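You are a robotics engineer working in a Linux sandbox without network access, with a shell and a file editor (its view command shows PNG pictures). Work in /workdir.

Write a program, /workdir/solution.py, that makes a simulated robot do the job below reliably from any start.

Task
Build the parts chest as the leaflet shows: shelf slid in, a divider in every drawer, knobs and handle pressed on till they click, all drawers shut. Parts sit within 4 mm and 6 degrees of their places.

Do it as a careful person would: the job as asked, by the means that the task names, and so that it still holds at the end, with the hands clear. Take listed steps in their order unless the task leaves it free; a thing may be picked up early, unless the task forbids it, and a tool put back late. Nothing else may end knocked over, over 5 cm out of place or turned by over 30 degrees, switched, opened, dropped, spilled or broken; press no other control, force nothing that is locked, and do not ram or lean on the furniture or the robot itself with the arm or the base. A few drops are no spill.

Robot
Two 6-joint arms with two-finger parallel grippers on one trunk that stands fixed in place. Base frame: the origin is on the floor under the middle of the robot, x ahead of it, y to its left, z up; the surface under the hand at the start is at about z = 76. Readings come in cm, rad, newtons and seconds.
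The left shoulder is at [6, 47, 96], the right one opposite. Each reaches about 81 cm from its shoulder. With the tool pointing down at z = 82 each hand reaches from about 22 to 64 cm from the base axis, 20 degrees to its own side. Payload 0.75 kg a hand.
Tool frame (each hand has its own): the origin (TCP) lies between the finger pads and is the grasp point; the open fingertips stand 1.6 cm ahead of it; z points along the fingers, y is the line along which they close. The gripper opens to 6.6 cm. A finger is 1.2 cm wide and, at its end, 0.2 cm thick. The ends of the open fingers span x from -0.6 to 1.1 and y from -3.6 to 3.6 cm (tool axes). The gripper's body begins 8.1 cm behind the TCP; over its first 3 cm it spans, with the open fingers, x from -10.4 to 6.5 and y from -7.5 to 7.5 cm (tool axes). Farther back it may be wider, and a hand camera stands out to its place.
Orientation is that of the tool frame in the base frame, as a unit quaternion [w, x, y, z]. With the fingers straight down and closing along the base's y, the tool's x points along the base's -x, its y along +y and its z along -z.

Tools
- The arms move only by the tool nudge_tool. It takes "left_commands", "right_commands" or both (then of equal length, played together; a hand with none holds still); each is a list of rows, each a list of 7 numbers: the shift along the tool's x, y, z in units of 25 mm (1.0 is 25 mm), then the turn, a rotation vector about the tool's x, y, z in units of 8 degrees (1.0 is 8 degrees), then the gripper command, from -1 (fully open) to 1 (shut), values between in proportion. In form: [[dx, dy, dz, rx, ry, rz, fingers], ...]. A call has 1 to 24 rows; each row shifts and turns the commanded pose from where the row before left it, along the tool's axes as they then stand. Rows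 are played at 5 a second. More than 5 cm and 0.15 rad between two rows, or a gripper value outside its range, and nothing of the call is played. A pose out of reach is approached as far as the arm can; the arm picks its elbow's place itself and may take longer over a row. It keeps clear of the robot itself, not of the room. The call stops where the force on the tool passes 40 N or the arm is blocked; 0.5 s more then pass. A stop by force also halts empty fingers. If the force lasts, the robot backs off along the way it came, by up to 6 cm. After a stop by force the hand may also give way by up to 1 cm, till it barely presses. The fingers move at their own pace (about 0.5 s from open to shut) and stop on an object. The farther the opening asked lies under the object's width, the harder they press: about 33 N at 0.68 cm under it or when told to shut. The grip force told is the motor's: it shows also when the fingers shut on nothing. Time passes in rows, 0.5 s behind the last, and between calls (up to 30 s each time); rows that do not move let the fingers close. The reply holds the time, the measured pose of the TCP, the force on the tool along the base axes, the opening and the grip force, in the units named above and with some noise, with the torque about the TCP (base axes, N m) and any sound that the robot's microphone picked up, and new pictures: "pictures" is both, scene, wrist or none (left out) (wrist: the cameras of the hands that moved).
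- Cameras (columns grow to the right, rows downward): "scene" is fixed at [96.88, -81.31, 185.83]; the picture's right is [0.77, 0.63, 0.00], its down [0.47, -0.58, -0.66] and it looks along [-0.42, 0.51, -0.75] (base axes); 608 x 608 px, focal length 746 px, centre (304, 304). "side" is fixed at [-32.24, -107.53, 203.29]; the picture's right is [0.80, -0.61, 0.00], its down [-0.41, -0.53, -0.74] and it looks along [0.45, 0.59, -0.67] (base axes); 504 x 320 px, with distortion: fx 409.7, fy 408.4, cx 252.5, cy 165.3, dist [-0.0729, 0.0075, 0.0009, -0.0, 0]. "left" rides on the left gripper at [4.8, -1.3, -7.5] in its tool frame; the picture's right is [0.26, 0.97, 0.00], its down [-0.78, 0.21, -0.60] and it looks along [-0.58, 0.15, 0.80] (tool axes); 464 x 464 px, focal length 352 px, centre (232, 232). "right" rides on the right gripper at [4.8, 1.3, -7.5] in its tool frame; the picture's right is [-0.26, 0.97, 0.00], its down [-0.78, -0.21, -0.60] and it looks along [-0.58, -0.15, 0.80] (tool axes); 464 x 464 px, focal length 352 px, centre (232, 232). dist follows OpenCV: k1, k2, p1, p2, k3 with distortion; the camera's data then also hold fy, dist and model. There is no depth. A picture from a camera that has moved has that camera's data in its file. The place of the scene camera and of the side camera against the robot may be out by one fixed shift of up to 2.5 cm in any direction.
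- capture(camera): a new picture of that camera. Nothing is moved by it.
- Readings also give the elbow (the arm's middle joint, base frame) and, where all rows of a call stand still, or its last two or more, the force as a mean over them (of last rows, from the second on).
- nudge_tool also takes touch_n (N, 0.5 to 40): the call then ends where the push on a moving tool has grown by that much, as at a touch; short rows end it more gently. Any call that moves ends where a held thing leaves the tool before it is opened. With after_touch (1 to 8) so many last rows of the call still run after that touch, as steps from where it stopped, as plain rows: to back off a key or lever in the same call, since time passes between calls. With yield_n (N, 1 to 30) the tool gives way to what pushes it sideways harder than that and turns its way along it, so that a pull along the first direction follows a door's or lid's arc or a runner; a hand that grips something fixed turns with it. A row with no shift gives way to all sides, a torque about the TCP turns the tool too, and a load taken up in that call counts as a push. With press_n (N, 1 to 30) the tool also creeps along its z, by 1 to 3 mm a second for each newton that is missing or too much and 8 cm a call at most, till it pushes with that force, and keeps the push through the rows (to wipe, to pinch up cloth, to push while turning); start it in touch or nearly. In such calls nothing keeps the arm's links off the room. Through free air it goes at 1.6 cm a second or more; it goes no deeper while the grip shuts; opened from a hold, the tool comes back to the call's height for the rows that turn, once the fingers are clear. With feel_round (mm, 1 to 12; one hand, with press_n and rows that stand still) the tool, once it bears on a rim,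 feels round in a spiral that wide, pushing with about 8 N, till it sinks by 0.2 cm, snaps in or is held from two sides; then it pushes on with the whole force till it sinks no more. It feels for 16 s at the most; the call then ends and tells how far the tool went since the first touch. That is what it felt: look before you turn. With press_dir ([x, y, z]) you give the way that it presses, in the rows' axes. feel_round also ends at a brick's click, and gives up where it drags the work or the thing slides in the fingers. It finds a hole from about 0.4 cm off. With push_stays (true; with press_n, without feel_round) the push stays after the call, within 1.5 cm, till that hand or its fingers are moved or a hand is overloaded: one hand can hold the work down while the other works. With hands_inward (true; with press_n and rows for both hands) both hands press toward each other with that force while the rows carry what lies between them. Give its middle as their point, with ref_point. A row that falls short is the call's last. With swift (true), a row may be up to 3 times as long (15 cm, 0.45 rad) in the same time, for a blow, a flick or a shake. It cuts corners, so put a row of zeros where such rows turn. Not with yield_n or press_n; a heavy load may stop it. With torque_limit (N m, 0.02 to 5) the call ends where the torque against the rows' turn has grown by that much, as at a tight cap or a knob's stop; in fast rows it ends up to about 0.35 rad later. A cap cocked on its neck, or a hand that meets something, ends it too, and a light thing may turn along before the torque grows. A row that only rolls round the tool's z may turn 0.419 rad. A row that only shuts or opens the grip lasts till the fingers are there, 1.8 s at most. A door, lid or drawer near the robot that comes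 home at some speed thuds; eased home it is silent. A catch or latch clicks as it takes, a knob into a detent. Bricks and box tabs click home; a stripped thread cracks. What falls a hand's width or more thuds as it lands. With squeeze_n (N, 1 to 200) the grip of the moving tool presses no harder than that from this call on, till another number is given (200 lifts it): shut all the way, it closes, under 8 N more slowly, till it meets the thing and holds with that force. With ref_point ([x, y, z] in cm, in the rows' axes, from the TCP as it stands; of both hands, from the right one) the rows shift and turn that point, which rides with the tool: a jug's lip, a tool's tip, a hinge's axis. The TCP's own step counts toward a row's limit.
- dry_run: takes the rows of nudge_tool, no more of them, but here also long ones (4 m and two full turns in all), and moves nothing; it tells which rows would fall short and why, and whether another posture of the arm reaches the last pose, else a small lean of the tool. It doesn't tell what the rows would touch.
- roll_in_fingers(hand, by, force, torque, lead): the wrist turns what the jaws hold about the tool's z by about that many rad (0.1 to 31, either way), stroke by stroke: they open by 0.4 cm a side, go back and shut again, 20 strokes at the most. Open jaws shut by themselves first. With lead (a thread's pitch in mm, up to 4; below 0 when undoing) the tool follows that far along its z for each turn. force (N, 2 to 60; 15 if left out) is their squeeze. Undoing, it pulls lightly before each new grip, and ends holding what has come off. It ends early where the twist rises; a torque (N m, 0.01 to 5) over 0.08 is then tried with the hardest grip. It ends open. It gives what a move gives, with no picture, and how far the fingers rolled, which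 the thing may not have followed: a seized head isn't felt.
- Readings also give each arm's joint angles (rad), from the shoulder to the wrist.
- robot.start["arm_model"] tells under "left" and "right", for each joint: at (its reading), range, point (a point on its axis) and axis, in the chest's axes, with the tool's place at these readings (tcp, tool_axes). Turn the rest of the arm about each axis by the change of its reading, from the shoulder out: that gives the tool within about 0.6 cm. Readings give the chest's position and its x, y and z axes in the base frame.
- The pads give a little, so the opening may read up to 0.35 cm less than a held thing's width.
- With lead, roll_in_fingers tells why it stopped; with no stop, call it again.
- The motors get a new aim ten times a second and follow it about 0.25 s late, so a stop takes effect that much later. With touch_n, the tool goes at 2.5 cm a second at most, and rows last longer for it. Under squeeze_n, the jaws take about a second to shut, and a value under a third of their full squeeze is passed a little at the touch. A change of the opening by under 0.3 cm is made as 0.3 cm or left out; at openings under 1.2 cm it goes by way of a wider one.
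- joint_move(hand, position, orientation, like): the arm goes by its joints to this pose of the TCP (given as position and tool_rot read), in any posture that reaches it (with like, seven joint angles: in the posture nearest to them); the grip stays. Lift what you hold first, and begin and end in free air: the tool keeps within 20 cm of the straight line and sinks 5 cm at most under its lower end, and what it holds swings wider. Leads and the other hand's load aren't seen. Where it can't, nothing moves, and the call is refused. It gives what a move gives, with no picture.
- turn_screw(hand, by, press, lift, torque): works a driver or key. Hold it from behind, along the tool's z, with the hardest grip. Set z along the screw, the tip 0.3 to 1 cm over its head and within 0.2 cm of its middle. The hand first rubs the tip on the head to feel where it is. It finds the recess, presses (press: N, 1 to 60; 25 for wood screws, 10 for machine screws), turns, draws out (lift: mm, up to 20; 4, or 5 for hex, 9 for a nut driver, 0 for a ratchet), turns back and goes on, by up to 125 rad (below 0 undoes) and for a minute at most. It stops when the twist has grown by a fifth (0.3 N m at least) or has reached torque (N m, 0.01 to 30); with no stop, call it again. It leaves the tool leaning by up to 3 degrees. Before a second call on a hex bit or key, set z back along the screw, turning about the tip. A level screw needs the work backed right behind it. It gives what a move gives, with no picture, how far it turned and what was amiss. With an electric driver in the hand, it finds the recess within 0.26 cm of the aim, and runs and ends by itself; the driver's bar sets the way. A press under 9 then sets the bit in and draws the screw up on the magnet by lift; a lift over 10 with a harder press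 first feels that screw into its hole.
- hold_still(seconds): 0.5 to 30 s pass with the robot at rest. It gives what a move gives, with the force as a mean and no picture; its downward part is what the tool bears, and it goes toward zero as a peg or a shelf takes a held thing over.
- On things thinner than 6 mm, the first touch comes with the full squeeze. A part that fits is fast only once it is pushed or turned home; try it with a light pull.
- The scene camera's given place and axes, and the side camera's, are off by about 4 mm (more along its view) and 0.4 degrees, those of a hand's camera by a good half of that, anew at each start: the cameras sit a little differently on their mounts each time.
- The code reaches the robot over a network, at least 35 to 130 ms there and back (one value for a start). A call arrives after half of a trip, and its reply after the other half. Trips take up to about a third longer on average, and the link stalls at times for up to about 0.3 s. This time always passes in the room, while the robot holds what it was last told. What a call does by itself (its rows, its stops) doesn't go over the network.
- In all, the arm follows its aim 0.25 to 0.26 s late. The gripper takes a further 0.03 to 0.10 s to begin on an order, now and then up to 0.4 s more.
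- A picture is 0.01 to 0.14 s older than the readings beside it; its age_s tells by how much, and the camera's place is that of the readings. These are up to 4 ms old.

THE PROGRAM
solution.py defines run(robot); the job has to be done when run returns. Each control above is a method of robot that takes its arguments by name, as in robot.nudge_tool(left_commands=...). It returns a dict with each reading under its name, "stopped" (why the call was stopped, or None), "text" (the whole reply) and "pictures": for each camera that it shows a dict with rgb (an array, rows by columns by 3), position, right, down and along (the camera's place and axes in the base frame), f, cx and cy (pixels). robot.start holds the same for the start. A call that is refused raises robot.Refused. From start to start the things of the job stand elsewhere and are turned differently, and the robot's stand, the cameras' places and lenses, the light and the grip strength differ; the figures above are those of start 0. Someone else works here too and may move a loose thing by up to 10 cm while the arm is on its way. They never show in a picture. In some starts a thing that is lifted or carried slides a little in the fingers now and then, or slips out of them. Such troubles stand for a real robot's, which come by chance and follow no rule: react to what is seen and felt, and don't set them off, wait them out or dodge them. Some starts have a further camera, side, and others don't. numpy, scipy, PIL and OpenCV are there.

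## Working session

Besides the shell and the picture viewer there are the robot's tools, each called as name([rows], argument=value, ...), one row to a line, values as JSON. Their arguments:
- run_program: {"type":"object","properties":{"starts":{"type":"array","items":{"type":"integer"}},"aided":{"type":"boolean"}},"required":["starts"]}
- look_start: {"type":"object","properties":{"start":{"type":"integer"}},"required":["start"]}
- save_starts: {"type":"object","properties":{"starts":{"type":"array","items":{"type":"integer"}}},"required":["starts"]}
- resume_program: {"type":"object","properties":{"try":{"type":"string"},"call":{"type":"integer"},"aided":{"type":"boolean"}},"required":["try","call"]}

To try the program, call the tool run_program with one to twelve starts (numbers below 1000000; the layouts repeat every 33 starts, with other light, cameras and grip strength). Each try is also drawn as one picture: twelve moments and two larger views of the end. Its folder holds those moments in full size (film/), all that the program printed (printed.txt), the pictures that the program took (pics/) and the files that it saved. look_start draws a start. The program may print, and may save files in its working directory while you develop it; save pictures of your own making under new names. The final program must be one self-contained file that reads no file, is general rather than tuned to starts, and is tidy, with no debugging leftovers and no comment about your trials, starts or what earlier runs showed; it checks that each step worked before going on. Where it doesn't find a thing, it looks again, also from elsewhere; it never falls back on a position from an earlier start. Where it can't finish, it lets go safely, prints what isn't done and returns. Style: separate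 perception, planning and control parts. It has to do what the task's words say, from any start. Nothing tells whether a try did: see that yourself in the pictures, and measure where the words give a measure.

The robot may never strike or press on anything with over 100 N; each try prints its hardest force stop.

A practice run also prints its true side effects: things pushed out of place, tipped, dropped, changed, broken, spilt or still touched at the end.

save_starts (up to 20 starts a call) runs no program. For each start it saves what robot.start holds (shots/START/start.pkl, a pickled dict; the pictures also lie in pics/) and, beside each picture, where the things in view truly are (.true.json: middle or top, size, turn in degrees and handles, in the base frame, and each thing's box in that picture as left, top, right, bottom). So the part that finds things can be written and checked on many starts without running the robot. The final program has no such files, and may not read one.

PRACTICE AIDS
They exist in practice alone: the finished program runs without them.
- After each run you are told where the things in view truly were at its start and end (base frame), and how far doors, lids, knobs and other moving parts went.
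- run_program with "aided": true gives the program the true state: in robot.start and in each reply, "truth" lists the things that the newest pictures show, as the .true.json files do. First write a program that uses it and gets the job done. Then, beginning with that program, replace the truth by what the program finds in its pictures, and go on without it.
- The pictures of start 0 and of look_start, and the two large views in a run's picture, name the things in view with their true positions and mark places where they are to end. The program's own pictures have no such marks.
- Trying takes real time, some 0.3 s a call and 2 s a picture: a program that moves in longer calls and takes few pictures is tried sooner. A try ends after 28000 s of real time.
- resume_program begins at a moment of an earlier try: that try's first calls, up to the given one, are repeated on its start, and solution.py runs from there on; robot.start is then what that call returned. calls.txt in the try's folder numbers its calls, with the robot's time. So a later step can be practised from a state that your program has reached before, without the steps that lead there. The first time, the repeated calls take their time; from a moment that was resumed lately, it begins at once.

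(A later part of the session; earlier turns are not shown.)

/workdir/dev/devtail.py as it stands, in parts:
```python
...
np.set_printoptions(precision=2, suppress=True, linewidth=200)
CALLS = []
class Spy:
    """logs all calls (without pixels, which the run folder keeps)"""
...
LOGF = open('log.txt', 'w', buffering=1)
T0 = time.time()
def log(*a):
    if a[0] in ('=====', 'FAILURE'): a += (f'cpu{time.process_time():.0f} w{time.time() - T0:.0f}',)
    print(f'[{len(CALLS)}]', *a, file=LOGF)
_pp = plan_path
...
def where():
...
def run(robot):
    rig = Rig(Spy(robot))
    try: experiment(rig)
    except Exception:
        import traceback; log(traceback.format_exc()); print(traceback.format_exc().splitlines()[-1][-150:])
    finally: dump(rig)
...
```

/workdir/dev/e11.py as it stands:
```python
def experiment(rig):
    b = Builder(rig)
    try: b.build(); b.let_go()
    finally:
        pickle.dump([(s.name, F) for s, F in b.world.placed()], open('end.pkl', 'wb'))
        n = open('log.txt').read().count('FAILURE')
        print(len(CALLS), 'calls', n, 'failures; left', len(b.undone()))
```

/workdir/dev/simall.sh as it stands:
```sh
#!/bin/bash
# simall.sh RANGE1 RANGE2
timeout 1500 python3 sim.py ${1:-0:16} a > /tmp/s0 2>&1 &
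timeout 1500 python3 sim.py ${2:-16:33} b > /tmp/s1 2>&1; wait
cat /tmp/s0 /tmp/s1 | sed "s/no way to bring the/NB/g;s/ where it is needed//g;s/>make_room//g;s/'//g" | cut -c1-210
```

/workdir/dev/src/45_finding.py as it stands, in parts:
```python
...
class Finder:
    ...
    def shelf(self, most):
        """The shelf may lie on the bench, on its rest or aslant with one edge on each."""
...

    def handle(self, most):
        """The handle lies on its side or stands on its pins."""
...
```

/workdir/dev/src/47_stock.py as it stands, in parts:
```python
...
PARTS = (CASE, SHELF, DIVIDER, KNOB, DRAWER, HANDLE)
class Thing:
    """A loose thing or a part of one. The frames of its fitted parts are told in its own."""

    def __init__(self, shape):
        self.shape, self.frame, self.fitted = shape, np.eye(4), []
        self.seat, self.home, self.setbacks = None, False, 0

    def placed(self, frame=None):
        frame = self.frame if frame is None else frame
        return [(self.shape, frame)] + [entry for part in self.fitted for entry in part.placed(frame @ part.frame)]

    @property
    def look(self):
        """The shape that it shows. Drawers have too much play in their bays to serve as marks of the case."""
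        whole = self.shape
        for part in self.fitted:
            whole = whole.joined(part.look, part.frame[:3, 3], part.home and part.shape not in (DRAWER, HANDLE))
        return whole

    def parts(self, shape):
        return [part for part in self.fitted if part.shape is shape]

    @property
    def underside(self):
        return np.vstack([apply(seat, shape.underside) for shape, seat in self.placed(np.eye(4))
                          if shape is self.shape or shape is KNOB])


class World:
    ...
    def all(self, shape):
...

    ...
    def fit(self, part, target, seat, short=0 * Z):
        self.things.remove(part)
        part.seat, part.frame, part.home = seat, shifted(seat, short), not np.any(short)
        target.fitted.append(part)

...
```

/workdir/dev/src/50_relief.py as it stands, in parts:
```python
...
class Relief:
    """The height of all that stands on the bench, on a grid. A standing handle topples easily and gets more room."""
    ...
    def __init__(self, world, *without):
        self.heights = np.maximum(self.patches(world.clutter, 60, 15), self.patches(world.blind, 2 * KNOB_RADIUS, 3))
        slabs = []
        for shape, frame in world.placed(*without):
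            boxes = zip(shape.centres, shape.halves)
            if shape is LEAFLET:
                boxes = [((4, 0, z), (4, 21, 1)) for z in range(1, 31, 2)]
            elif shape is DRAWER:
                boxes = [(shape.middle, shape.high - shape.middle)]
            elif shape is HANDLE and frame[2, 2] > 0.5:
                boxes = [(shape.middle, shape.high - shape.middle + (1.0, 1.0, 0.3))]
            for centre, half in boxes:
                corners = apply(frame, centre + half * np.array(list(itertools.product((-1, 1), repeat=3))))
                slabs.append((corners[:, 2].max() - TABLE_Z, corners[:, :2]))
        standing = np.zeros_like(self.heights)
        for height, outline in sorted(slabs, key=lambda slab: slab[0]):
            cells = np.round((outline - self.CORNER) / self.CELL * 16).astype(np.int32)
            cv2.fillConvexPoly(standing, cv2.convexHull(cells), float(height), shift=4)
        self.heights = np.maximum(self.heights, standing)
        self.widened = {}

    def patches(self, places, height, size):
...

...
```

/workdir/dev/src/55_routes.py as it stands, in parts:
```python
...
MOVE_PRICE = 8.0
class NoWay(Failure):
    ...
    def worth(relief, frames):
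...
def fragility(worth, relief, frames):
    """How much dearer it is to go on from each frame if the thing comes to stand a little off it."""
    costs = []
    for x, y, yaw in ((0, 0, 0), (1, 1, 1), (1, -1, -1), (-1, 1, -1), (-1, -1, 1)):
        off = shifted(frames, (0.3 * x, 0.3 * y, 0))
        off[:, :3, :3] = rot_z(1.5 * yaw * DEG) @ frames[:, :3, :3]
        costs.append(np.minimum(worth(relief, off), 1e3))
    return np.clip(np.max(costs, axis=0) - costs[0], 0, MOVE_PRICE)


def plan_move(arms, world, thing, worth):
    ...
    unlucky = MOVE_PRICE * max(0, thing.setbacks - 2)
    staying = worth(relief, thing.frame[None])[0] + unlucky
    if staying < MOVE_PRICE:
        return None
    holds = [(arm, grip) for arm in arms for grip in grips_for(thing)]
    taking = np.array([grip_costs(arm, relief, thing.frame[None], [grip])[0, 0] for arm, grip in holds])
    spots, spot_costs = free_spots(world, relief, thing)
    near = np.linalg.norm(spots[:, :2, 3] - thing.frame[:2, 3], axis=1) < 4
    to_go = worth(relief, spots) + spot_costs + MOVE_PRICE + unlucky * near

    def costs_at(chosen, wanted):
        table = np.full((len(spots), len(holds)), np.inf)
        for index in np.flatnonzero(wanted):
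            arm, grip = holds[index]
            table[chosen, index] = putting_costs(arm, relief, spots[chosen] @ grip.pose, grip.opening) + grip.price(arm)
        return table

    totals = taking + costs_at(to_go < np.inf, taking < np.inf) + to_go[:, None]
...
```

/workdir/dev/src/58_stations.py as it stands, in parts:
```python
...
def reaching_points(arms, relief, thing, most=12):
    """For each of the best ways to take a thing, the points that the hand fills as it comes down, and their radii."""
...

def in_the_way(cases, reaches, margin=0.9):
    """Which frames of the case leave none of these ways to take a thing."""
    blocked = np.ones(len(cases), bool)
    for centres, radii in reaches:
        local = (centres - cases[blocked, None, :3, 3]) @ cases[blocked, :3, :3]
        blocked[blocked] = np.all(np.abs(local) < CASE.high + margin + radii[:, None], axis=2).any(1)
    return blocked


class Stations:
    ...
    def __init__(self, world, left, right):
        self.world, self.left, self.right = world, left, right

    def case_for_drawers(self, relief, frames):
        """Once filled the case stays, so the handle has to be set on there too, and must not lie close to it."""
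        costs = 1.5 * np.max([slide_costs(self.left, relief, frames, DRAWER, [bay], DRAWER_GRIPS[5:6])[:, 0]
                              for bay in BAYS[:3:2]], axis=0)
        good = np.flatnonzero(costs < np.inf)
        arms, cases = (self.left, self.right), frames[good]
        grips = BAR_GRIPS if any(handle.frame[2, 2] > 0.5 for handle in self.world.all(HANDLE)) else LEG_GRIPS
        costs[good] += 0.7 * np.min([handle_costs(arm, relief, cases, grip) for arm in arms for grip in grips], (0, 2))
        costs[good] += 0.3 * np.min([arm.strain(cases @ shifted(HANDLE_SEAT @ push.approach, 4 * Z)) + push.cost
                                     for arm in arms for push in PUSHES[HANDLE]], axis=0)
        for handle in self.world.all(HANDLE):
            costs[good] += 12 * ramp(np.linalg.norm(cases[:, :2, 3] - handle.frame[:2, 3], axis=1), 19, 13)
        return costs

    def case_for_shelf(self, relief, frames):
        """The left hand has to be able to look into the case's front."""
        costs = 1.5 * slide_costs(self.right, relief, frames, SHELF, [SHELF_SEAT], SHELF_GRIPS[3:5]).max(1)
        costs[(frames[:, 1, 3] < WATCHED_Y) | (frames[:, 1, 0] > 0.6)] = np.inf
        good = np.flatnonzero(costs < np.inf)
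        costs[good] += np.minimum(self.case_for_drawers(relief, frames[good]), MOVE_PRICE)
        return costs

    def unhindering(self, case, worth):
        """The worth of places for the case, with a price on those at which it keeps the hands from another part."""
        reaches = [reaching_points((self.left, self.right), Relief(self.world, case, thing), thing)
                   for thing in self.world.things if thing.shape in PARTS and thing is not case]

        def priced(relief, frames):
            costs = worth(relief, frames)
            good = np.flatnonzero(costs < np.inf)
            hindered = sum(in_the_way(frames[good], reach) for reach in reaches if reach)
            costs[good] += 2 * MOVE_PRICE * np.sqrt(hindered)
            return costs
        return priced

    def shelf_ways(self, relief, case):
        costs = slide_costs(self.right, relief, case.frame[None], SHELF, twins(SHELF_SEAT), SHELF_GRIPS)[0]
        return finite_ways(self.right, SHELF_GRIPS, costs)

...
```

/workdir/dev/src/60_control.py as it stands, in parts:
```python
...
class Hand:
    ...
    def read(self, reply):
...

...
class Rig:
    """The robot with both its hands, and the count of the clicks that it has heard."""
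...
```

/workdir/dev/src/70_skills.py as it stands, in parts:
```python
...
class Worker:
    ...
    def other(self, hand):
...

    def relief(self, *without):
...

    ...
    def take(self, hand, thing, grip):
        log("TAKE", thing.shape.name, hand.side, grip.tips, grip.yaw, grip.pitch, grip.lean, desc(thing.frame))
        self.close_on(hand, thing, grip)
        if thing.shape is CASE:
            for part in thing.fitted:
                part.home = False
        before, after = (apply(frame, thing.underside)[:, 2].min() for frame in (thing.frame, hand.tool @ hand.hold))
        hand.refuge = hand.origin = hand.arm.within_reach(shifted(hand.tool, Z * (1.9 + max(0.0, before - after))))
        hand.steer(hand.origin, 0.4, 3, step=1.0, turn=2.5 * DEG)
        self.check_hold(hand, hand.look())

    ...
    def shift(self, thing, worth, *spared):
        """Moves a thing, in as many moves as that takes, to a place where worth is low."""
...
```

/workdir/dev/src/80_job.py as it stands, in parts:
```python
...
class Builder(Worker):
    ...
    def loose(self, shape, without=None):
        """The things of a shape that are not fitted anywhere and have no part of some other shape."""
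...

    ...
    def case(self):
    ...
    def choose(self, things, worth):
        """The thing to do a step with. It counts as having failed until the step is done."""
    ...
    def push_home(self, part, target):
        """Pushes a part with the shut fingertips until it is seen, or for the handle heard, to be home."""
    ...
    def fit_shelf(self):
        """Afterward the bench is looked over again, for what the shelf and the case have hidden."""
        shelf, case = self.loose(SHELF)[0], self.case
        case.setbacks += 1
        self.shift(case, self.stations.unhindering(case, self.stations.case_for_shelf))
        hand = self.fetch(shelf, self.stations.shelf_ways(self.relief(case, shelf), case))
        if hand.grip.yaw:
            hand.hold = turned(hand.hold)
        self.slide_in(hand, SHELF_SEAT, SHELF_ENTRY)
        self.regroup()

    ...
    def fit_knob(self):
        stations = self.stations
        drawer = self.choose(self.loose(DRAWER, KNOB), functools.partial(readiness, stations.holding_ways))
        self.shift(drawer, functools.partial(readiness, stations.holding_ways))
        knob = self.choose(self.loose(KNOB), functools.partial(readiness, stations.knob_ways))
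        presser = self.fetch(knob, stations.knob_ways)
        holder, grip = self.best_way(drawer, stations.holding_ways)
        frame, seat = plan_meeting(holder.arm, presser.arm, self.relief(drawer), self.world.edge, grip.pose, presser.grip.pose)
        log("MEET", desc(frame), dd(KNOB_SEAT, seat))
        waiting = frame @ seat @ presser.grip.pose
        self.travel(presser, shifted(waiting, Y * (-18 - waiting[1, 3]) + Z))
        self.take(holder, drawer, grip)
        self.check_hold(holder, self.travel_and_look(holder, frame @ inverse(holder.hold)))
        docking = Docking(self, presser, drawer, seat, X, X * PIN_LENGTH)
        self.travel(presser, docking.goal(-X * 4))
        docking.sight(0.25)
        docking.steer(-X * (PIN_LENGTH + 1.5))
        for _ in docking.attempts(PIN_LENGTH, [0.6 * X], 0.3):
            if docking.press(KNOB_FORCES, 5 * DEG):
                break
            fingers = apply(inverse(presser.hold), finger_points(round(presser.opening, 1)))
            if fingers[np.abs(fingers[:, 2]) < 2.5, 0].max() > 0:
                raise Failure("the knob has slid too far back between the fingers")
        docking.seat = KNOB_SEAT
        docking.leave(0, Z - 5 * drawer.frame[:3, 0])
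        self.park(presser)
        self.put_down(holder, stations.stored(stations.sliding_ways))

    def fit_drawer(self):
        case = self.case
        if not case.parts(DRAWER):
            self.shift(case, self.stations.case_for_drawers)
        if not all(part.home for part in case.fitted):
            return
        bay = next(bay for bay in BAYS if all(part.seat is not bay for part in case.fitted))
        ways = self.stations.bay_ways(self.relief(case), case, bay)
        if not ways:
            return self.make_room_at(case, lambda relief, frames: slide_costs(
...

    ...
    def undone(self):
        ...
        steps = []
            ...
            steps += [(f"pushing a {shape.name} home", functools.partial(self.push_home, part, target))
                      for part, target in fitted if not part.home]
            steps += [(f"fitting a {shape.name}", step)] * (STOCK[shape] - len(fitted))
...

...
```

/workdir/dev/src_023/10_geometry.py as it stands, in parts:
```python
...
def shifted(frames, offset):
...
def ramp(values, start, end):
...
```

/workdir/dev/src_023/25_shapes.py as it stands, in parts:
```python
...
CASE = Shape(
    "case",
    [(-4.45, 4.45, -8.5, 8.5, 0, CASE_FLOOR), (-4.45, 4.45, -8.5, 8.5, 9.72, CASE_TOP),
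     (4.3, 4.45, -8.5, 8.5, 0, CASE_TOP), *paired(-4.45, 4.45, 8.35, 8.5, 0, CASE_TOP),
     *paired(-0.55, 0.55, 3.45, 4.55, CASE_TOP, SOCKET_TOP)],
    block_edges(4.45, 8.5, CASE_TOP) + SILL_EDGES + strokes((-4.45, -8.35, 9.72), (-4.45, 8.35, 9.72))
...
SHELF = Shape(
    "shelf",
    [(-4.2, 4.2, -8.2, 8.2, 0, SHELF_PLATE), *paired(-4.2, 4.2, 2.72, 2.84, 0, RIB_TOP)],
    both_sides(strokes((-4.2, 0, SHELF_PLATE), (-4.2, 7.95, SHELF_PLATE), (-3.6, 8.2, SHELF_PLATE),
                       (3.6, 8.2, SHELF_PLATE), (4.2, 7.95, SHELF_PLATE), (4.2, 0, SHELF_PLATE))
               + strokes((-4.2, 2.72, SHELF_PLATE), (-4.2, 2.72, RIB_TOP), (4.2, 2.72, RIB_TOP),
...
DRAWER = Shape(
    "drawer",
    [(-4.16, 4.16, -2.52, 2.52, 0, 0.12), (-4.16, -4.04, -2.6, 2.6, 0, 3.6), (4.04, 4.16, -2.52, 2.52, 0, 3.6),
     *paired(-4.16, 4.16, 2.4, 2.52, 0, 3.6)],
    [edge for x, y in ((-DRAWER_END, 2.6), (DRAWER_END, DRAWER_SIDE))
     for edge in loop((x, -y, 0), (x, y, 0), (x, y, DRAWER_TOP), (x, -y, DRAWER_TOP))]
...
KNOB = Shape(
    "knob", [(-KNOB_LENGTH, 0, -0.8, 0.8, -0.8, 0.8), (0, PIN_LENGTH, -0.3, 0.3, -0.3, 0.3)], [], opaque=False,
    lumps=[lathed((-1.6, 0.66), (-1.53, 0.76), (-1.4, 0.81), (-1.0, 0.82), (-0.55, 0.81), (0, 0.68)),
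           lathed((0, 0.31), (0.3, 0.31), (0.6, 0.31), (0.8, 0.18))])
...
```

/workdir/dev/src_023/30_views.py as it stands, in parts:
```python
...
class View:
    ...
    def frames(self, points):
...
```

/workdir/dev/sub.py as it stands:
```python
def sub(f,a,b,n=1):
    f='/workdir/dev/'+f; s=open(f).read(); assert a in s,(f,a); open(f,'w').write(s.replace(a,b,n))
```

View /workdir/v/a.png

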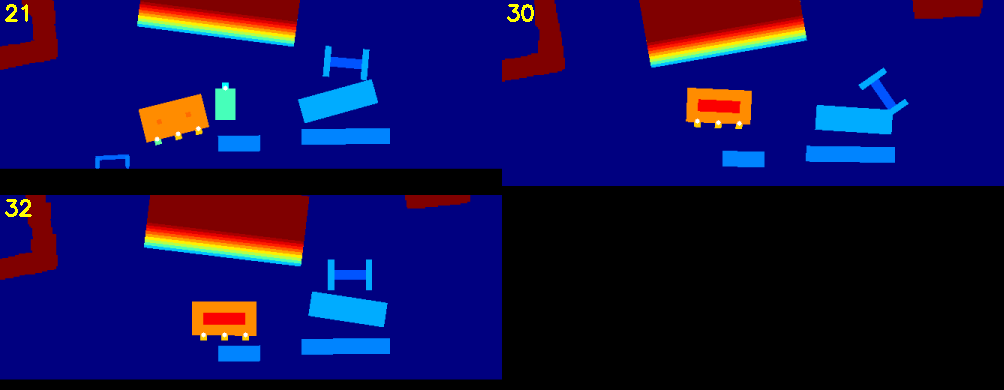

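```bash
cd /workdir/dev; python3 - <<'E'
from sub import sub
f='src/58_stations.py'
s=open(f).read(); i=s.index('    def unhindering'); j=s.index('    def shelf_ways')
open(f,'w').write(s[:i]+s[j:])
sub(f,'''        self.world, self.left, self.right = world, left, right

''','''        self.world, self.left, self.right = world, left, right
        self.reaches = {}

    def hindered(self, relief, cases):
        """For each frame of the case, the number of other parts from which it alone keeps the hands."""
        counts = np.zeros(len(cases))
        for thing in [thing for thing in relief.things if thing.shape in PARTS]:
            key = thing, thing.frame.tobytes()
            if key not in self.reaches:
                bare = Relief(self.world, *[other for other in self.world.things if other.shape in PARTS])
                self.reaches[key] = reaching_points((self.left, self.right), bare, thing)
            if self.reaches[key]:
                counts += in_the_way(cases, self.reaches[key])
        return counts

''')
sub(f,'''        """Once filled the case stays, so the handle has to be set on there too, and must not lie close to it."""''','''        """Once filled the case stays, so all parts have to be within reach, and the handle has to be set on there."""''')
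sub(f,'''            costs[good] += 12 * ramp(np.linalg.norm(cases[:, :2, 3] - handle.frame[:2, 3], axis=1), 19, 13)
''','''            costs[good] += 12 * ramp(np.linalg.norm(cases[:, :2, 3] - handle.frame[:2, 3], axis=1), 19, 13)
        costs[good[self.hindered(relief, cases) > 0]] = np.inf
''')
sub(f,'''        costs[good] += np.minimum(self.case_for_drawers(relief, frames[good]), MOVE_PRICE)
''','''        costs[good] += np.minimum(self.case_for_drawers(relief, frames[good]), MOVE_PRICE)
        costs[good] += 1.5 * MOVE_PRICE * np.sqrt(self.hindered(relief, frames[good]))
''')
sub(f,'def in_the_way(cases, reaches, margin=0.9)','def in_the_way(cases, reaches, margin=1.0)')
sub('src/50_relief.py','''        self.heights = np.maximum(self.patches(world.clutter''','''        self.things = [thing for thing in world.things if thing not in without]
        self.heights = np.maximum(self.patches(world.clutter''')
f='src/80_job.py'
sub(f,"self.stations.unhindering(case, self.stations.case_for_shelf)","self.stations.case_for_shelf")
sub(f,'''        if not all(part.home for part in case.fitted):
            return
''','''        for part in case.fitted:
            if not part.home:
                return self.push_home(part, case)
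''')
sub(f,"for part, target in fitted if not part.home]","for part, target in fitted if not part.home and not part.shaken]")
sub(f,'''        stations = self.stations
        drawer = self.choose(self.loose(DRAWER, KNOB), functools.partial(readiness, stations.holding_ways))
        self.shift(drawer, functools.partial(readiness, stations.holding_ways))
        knob = self.choose(self.loose(KNOB), functools.partial(readiness, stations.knob_ways))
''','''        stations = self.stations
        for_holding, for_pressing = (functools.partial(readiness, ways) for ways in (stations.holding_ways, stations.knob_ways))
        drawer = self.choose(self.loose(DRAWER, KNOB), for_holding)
        self.shift(drawer, for_holding)
        knob = self.choose(self.loose(KNOB), for_pressing)
        self.shift(knob, for_pressing)
        self.shift(drawer, for_holding)
''')
sub('src/70_skills.py','''        if thing.shape is CASE:
            for part in thing.fitted:
                part.home = False
''','''        for shelf in thing.parts(SHELF):
            shelf.home, shelf.shaken = False, shelf.shaken or shelf.home
''')
sub('src/47_stock.py','''    """A loose thing or a part of one. The frames of its fitted parts are told in its own."""
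''','''    """A loose thing or a part of one. The frames of its fitted parts are told in its own.

    A shelf is shaken if its case has been carried since it was first home.
    """
''')
sub('src/47_stock.py',"self.seat, self.home, self.setbacks = None, False, 0","self.seat, self.home, self.shaken, self.setbacks = None, False, False, 0")
sub('src/47_stock.py',"part.seat, part.frame, part.home = seat, shifted(seat, short), not np.any(short)","part.seat, part.frame = seat, shifted(seat, short)\n        part.home, part.shaken = not np.any(short), False")
E
cat > show.sh <<'E'
#!/bin/bash
# show.sh N : compact sim log
grep -E "^(=====|TAKE|PUT|MAKE|FAIL|NOP)" ../v/sim$1.txt | sed -E 's/ +/ /g; s/\[ /[/g; s/(\.[0-9]*)//g; s/^TAKE ([a-z]{3})[a-z]* (.)[a-z]* \[([^]]*)\] (-?[0-9]+ -?[0-9]+) -?[0-9]+ \[(-?[0-9]+ -?[0-9]+) [0-9]+ (-?[0-9]+).*/T\1-\2(\4)@\5,\6/; s/^PUT [a-z]* \[(-?[0-9]+ -?[0-9]+) [0-9]+ (-?[0-9]+).*/>\1,\2/; s/===== (fitting|pushing) a (...).*/\n=\2/' | tr '\n' ' ' | sed 's/ =/\n=/g' | grep -v "^=...\s*$"
E
chmod +x show.sh; ./simall.sh 2,9,20,21 22,29,17,18;  grep -H "MAKE.* case$" ../v/sim*.txt | sed 's/.*sim//' | sort -n | tr '\n' ';'
```

```text
2 she1 dra24 div6 kno10 cas2 han1 35s 755 ok room1  
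9 han2 cas4 she1 dra24 div6 kno10 41s 791 ok room3  
20 cas3 she1 dra25 div6 kno9 han2 39s 784 ok room3  
21 cas3 she1 dra32 div6 kno10 han1 46s 870 ok room4 {nowatch} 
22 cas3 she1 dra24 div6 kno8 han2 35s 752 ok room1  
29 cas8 she1 dra26 div6 kno11 han2 42s 871 ok room2  
17 cas4 she1 dra26 div6 kno8 han2 40s 786 ok room1  
18 cas3 she1 dra24 div6 kno9 han2 37s 759 ok room0  
2.txt:MAKE ROOM for knob case;9.txt:MAKE ROOM for drawer case;9.txt:MAKE ROOM for knob case;17.txt:MAKE ROOM for knob case;20.txt:MAKE ROOM for knob case;21.txt:MAKE ROOM for knob case;22.txt:MAKE ROOM for drawer case;29.txt:MAKE ROOM for knob case;
```

```bash
cd /workdir/dev; for n in 2 9 20 22 29; do echo == $n; ./show.sh $n | grep cas | cut -c1-520; done
```

```text
== 2
=kno Tdra-l(180 0)@42 3,-0 >54 22,90 MAKE ROOM for knob case Tcas-r(60 35)@59 -3,1 >66 -52,-105 Tkno-r(180 49)@67 -14,-140 >46 -50,-90 Tkno-r(0 22)@46 -50,-89 Tdra-l(180 42)@54 22,90 >50 56,90 
=dra Tcas-r(60 35)@66 -51,-105 >52 6,0 
== 9
=she MAKE ROOM for case handle Than-r(0 25)@47 -5,-129 >53 -57,-90 Tcas-r(270 0)@54 -20,5 >49 -12,0 Tshe-r(0 25)@61 -43,2 
=div Tdra-l(0 40)@39 -1,-90 >45 60,120 MAKE ROOM for drawer case Tcas-r(90 20)@50 -12,-0 >67 -46,-105 Tdra-r(0 42)@60 -5,7 >49 -14,90 Tdiv-r(-90 15)@52 -41,92 
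=kno Tdra-r(0 40)@49 -14,89 >41 -2,90 MAKE ROOM for knob case Tcas-r(90 20)@68 -46,-105 >57 -14,-15 Tkno-r(180 40)@70 -38,-145 >43 -28,-60 Tkno-r(0 22)@43 -28,-59 Tdra-l(180 42)@41 -2,90 >39 36,90 
=dra Tcas-r(90 20)@57 -14,-15 >45 4,-15 
== 20
=she Tcas-r(90 0)@51 -24,178 >53 -14,-30 Tshe-r(0 25)@62 -47,-7 
=kno Tdra-l(0 20)@43 1,-29 >47 10,-150 MAKE ROOM for knob case Tcas-r(270 0)@53 -13,-28 >61 -48,-15 Tkno-r(300 25)@63 -17,81 >55 -22,60 Tkno-r(0 22)@55 -21,60 Tdra-l(180 42)@47 10,-150 >51 42,-90 
=dra MAKE ROOM for case handle Than-r(0 25)@45 -4,-95 >49 -23,-90 Tcas-r(90 20)@61 -47,-14 >43 2,-15 
== 22
=she Tcas-r(330 35)@55 -6,95 >53 -8,-15 Tshe-r(0 25)@67 -55,-5 
=div Tdra-l(0 25)@41 -2,-90 >51 36,90 MAKE ROOM for drawer case Tcas-r(90 20)@53 -7,-14 >67 -40,-135 Tdra-l(0 42)@60 3,-3 >41 -2,-90 Tdiv-r(-90 15)@51 -30,88 
=dra Tcas-r(90 20)@67 -39,-135 >45 2,-15 
== 29
=she Tcas-r(90 35)@54 0,-83 >50 -2,0 Tshe-r(0 25)@65 -47,7 
=kno Tdra-l(0 25)@40 5,-90 >42 16,-150 MAKE ROOM for knob case Tcas-l(270 35)@50 -1,-0 >60 12,90 Tkno-r(300 40)@63 -9,84 >56 -20,30 Tkno-r(0 22)@56 -20,29 Tdra-l(180 42)@42 15,-150 >42 18,60 
=dra Tcas-l(270 35)@60 11,90 >50 2,0 Tcas-l(300 20)@50 2,0 >50 2,0 Tcas-l(300 20)@50 1,-0 >50 2,0 Tcas-l(300 20)@50 2,0 >50 2,0 Tcas-l(300 20)@50 1,-0 >50 2,0 Tcas-l(300 20)@50 1,0 >50 2,0 
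```

```bash
cd /workdir/dev; python3 - <<'E'
from sub import sub
f='src/55_routes.py'
sub(f,"return np.clip(np.max(costs, axis=0) - costs[0], 0, MOVE_PRICE)","return np.clip(np.max(costs, axis=0) - costs[0], 0, 3 * MOVE_PRICE)")
sub(f,"[:40]","[:150]")
f='src/58_stations.py'
sub(f,"def hindered(self, relief, cases):","def hindered(self, relief, cases, margin):")
sub(f,"in_the_way(cases, self.reaches[key])","in_the_way(cases, self.reaches[key], margin)")
sub(f,"def in_the_way(cases, reaches, margin=1.0)","def in_the_way(cases, reaches, margin)")
sub(f,"        costs[good[self.hindered(relief, cases) > 0]] = np.inf\n","        costs[good] += np.where(self.hindered(relief, cases, 0.4) > 0, np.inf, 5 * self.hindered(relief, cases, 1.3))\n")
sub(f,"self.hindered(relief, frames[good]))","self.hindered(relief, frames[good], 1.0))")
sub('devtail.py',"    if a[0] in ('=====', 'FAILURE'): a += (f'cpu{time.process_time():.0f} w{time.time() - T0:.0f}',)","    if a[0] in ('=====', 'FAILURE'): a += (f'cpu{time.process_time():.0f} w{time.time() - T0:.0f}',)\n    if a[0] == 'TAKE' and RIG: print(f'[{len(CALLS)}]', 'sag', *[(h.sag * 1000).round().astype(int) for h in RIG[0].hands.values()], file=LOGF)")
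sub('devtail.py',"CALLS = []\n","CALLS = []; RIG = []\n")
sub('devtail.py',"    rig = Rig(Spy(robot))\n","    rig = Rig(Spy(robot)); RIG.append(rig)\n")
E
./simall.sh 29,9 21,5; cat lg.sh; python3 build.py devtail.py e11.py
```

```text
29 cas3 she1 dra26 div6 kno11 han1 41s 795 ok room2  
9 han2 cas4 she1 dra24 div6 kno10 42s 797 ok room3  
21 cas1 she1 dra75 div6 kno8 62s 1282 left 9 room0 {nowatch} {the drawer does not get fit_knob>shift: 7}
5 she1 dra107 div5 71s 1494 left 15 room1 {nowatch} {the drawer does not get fit_divider>shift: 12}
#!/bin/bash
# lg.sh RUN [from to [level]]  level 0: steps, 1: +takes, 2: +details, 3: all
case ${4:-1} in
0) P='FAILURE\|NOPATH\|MAKE\|Trace\|Error';;
1) P='FAILURE\|NOPATH\|MAKE\|Trace\|Error\|TAKE\|PUT\|=====\|PUSH HOME\|peek';;
2) P='FAILURE\|NOPATH\|MAKE\|Trace\|Error\|TAKE\|PUT\|=====\|PUSH\|ENTERED\|seated\|measure\|hold \|found\|SLID\|DOWN\|closed\|FACING\|MEET';;
*) P='.';;
esac
cat /workdir/runs/$1/log.txt | awk -v a=${2:-0} -v b=${3:-99999} '{n=substr($1,2)+0; if(n>=a&&n<=b)print}' | grep "$P" | sed -E 's/(\.[0-9]{2})[0-9]+/\1/g;s/  */ /g;s/\[ /[/g;s/ \]/]/g;s/-?0\.( |\])/0\1/g;s/ None$//;s/===== /= /;s/^\[([0-9]+)\]/\1/' | cut -c1-${W:-140}
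```

```bash
cd /workdir/dev; ./show.sh 5 | cut -c1-600 | grep -n -m3 -B1 FAIL; ./show.sh 21 | cut -c1-500 | grep -m1 FAIL
```

```text
2-=she Tshe-r(0 40)@68 -32,-31 
3:=div Tdra-l(180 0)@47 13,6 >41 12,90 Tdra-l(0 0)@41 11,89 >41 12,90 Tdra-l(0 0)@42 11,90 >41 12,90 Tdra-l(0 0)@41 12,90 >41 12,90 Tdra-l(0 0)@41 12,90 >41 12,90 Tdra-l(0 0)@42 12,89 >41 12,90 Tdra-l(0 0)@41 12,90 >41 12,90 Tdra-l(0 0)@41 12,90 >41 12,90 FAILURE the drawer does not get where it is needed fit_divider>shift 
4-=div MAKE ROOM for drawer drawer Tdra-l(0 0)@41 12,90 >53 38,-120 Tdra-l(0 0)@41 29,-2 >41 8,-30 Tdiv-r(-90 30)@52 -37,90 
5:=div Tdra-l(0 20)@42 8,-29 >43 32,90 Tdra-l(0 0)@47 21,9 >45 22,-150 Tdra-l(0 0)@45 21,-149 >45 22,-150 Tdra-l(0 0)@45 22,-149 >45 22,-150 Tdra-l(0 0)@45 22,-150 >45 22,-150 Tdra-l(0 0)@45 21,-150 >45 22,-150 Tdra-l(0 0)@45 21,-150 >45 22,-150 Tdra-l(0 0)@45 21,-149 >45 22,-150 Tdra-l(0 0)@45 22,-150 >45 22,-150 FAILURE the drawer does not get where it is needed fit_divider>shift 
6-=div Tdra-l(0 20)@57 21,-1 >41 8,-30 Tdiv-r(-90 30)@52 -34,90 
7:=div Tdra-l(0 20)@41 7,-29 >41 44,90 Tdra-l(0 0)@46 21,-150 >45 22,-150 Tdra-l(0 0)@45 21,-149 >45 22,-150 Tdra-l(0 0)@45 21,-150 >45 22,-150 Tdra-l(0 0)@46 22,-150 >45 22,-150 Tdra-l(0 0)@45 22,-150 >45 22,-150 Tdra-l(0 0)@45 21,-150 >45 22,-150 Tdra-l(0 0)@45 21,-150 >45 22,-150 Tdra-l(0 0)@45 22,-150 >45 22,-150 FAILURE the drawer does not get where it is needed fit_divider>shift 
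=kno Tdra-r(180 0)@46 -9,-0 >56 -42,150 Tdra-r(0 0)@56 -41,150 >56 -42,150 Tdra-r(0 0)@56 -42,149 >56 -42,150 Tdra-r(0 0)@55 -42,150 >56 -42,150 Tdra-r(0 0)@56 -41,149 >56 -42,150 Tdra-r(0 0)@56 -41,149 >56 -42,150 Tdra-r(0 0)@56 -41,149 >56 -42,150 Tdra-r(0 0)@56 -42,150 >56 -42,150 FAILURE the drawer does not get where it is needed fit_knob>shift 
```

```bash
cd /workdir/dev; python3 - <<'E'
from sub import sub
f='src/55_routes.py'
sub(f,"    to_go = worth(relief, spots) + spot_costs + MOVE_PRICE + unlucky * near\n","    to_go = direct = worth(relief, spots) + spot_costs + MOVE_PRICE + unlucky * near\n")
sub(f,'''    best = np.argsort(totals.min(1))[:150]
    spot = best[np.argmin(totals[best].min(1) + fragility(worth, relief, spots[best]))]
''','''    spot, last = totals.min(1).argmin(), np.flatnonzero((to_go == direct) & (totals.min(1) < np.inf))
    if spot in last:
        last = last[np.argsort(totals[last].min(1))[:150]]
        spot = last[np.argmin(totals[last].min(1) + fragility(worth, relief, spots[last]))]
''')
E
./simall.sh 29,5 21,32; python3 build.py devtail.py e11.py
```

```text
29 cas3 she1 dra26 div6 kno11 han1 42s 795 ok room2  
5 she1 dra24 div6 kno10 cas1 han1 34s 725 ok room0  
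21 cas3 she1 dra27 div6 kno10 han1 42s 812 ok room1  
32 cas3 she1 han2 dra39 div6 kno8 62s 923 ok room6  
```

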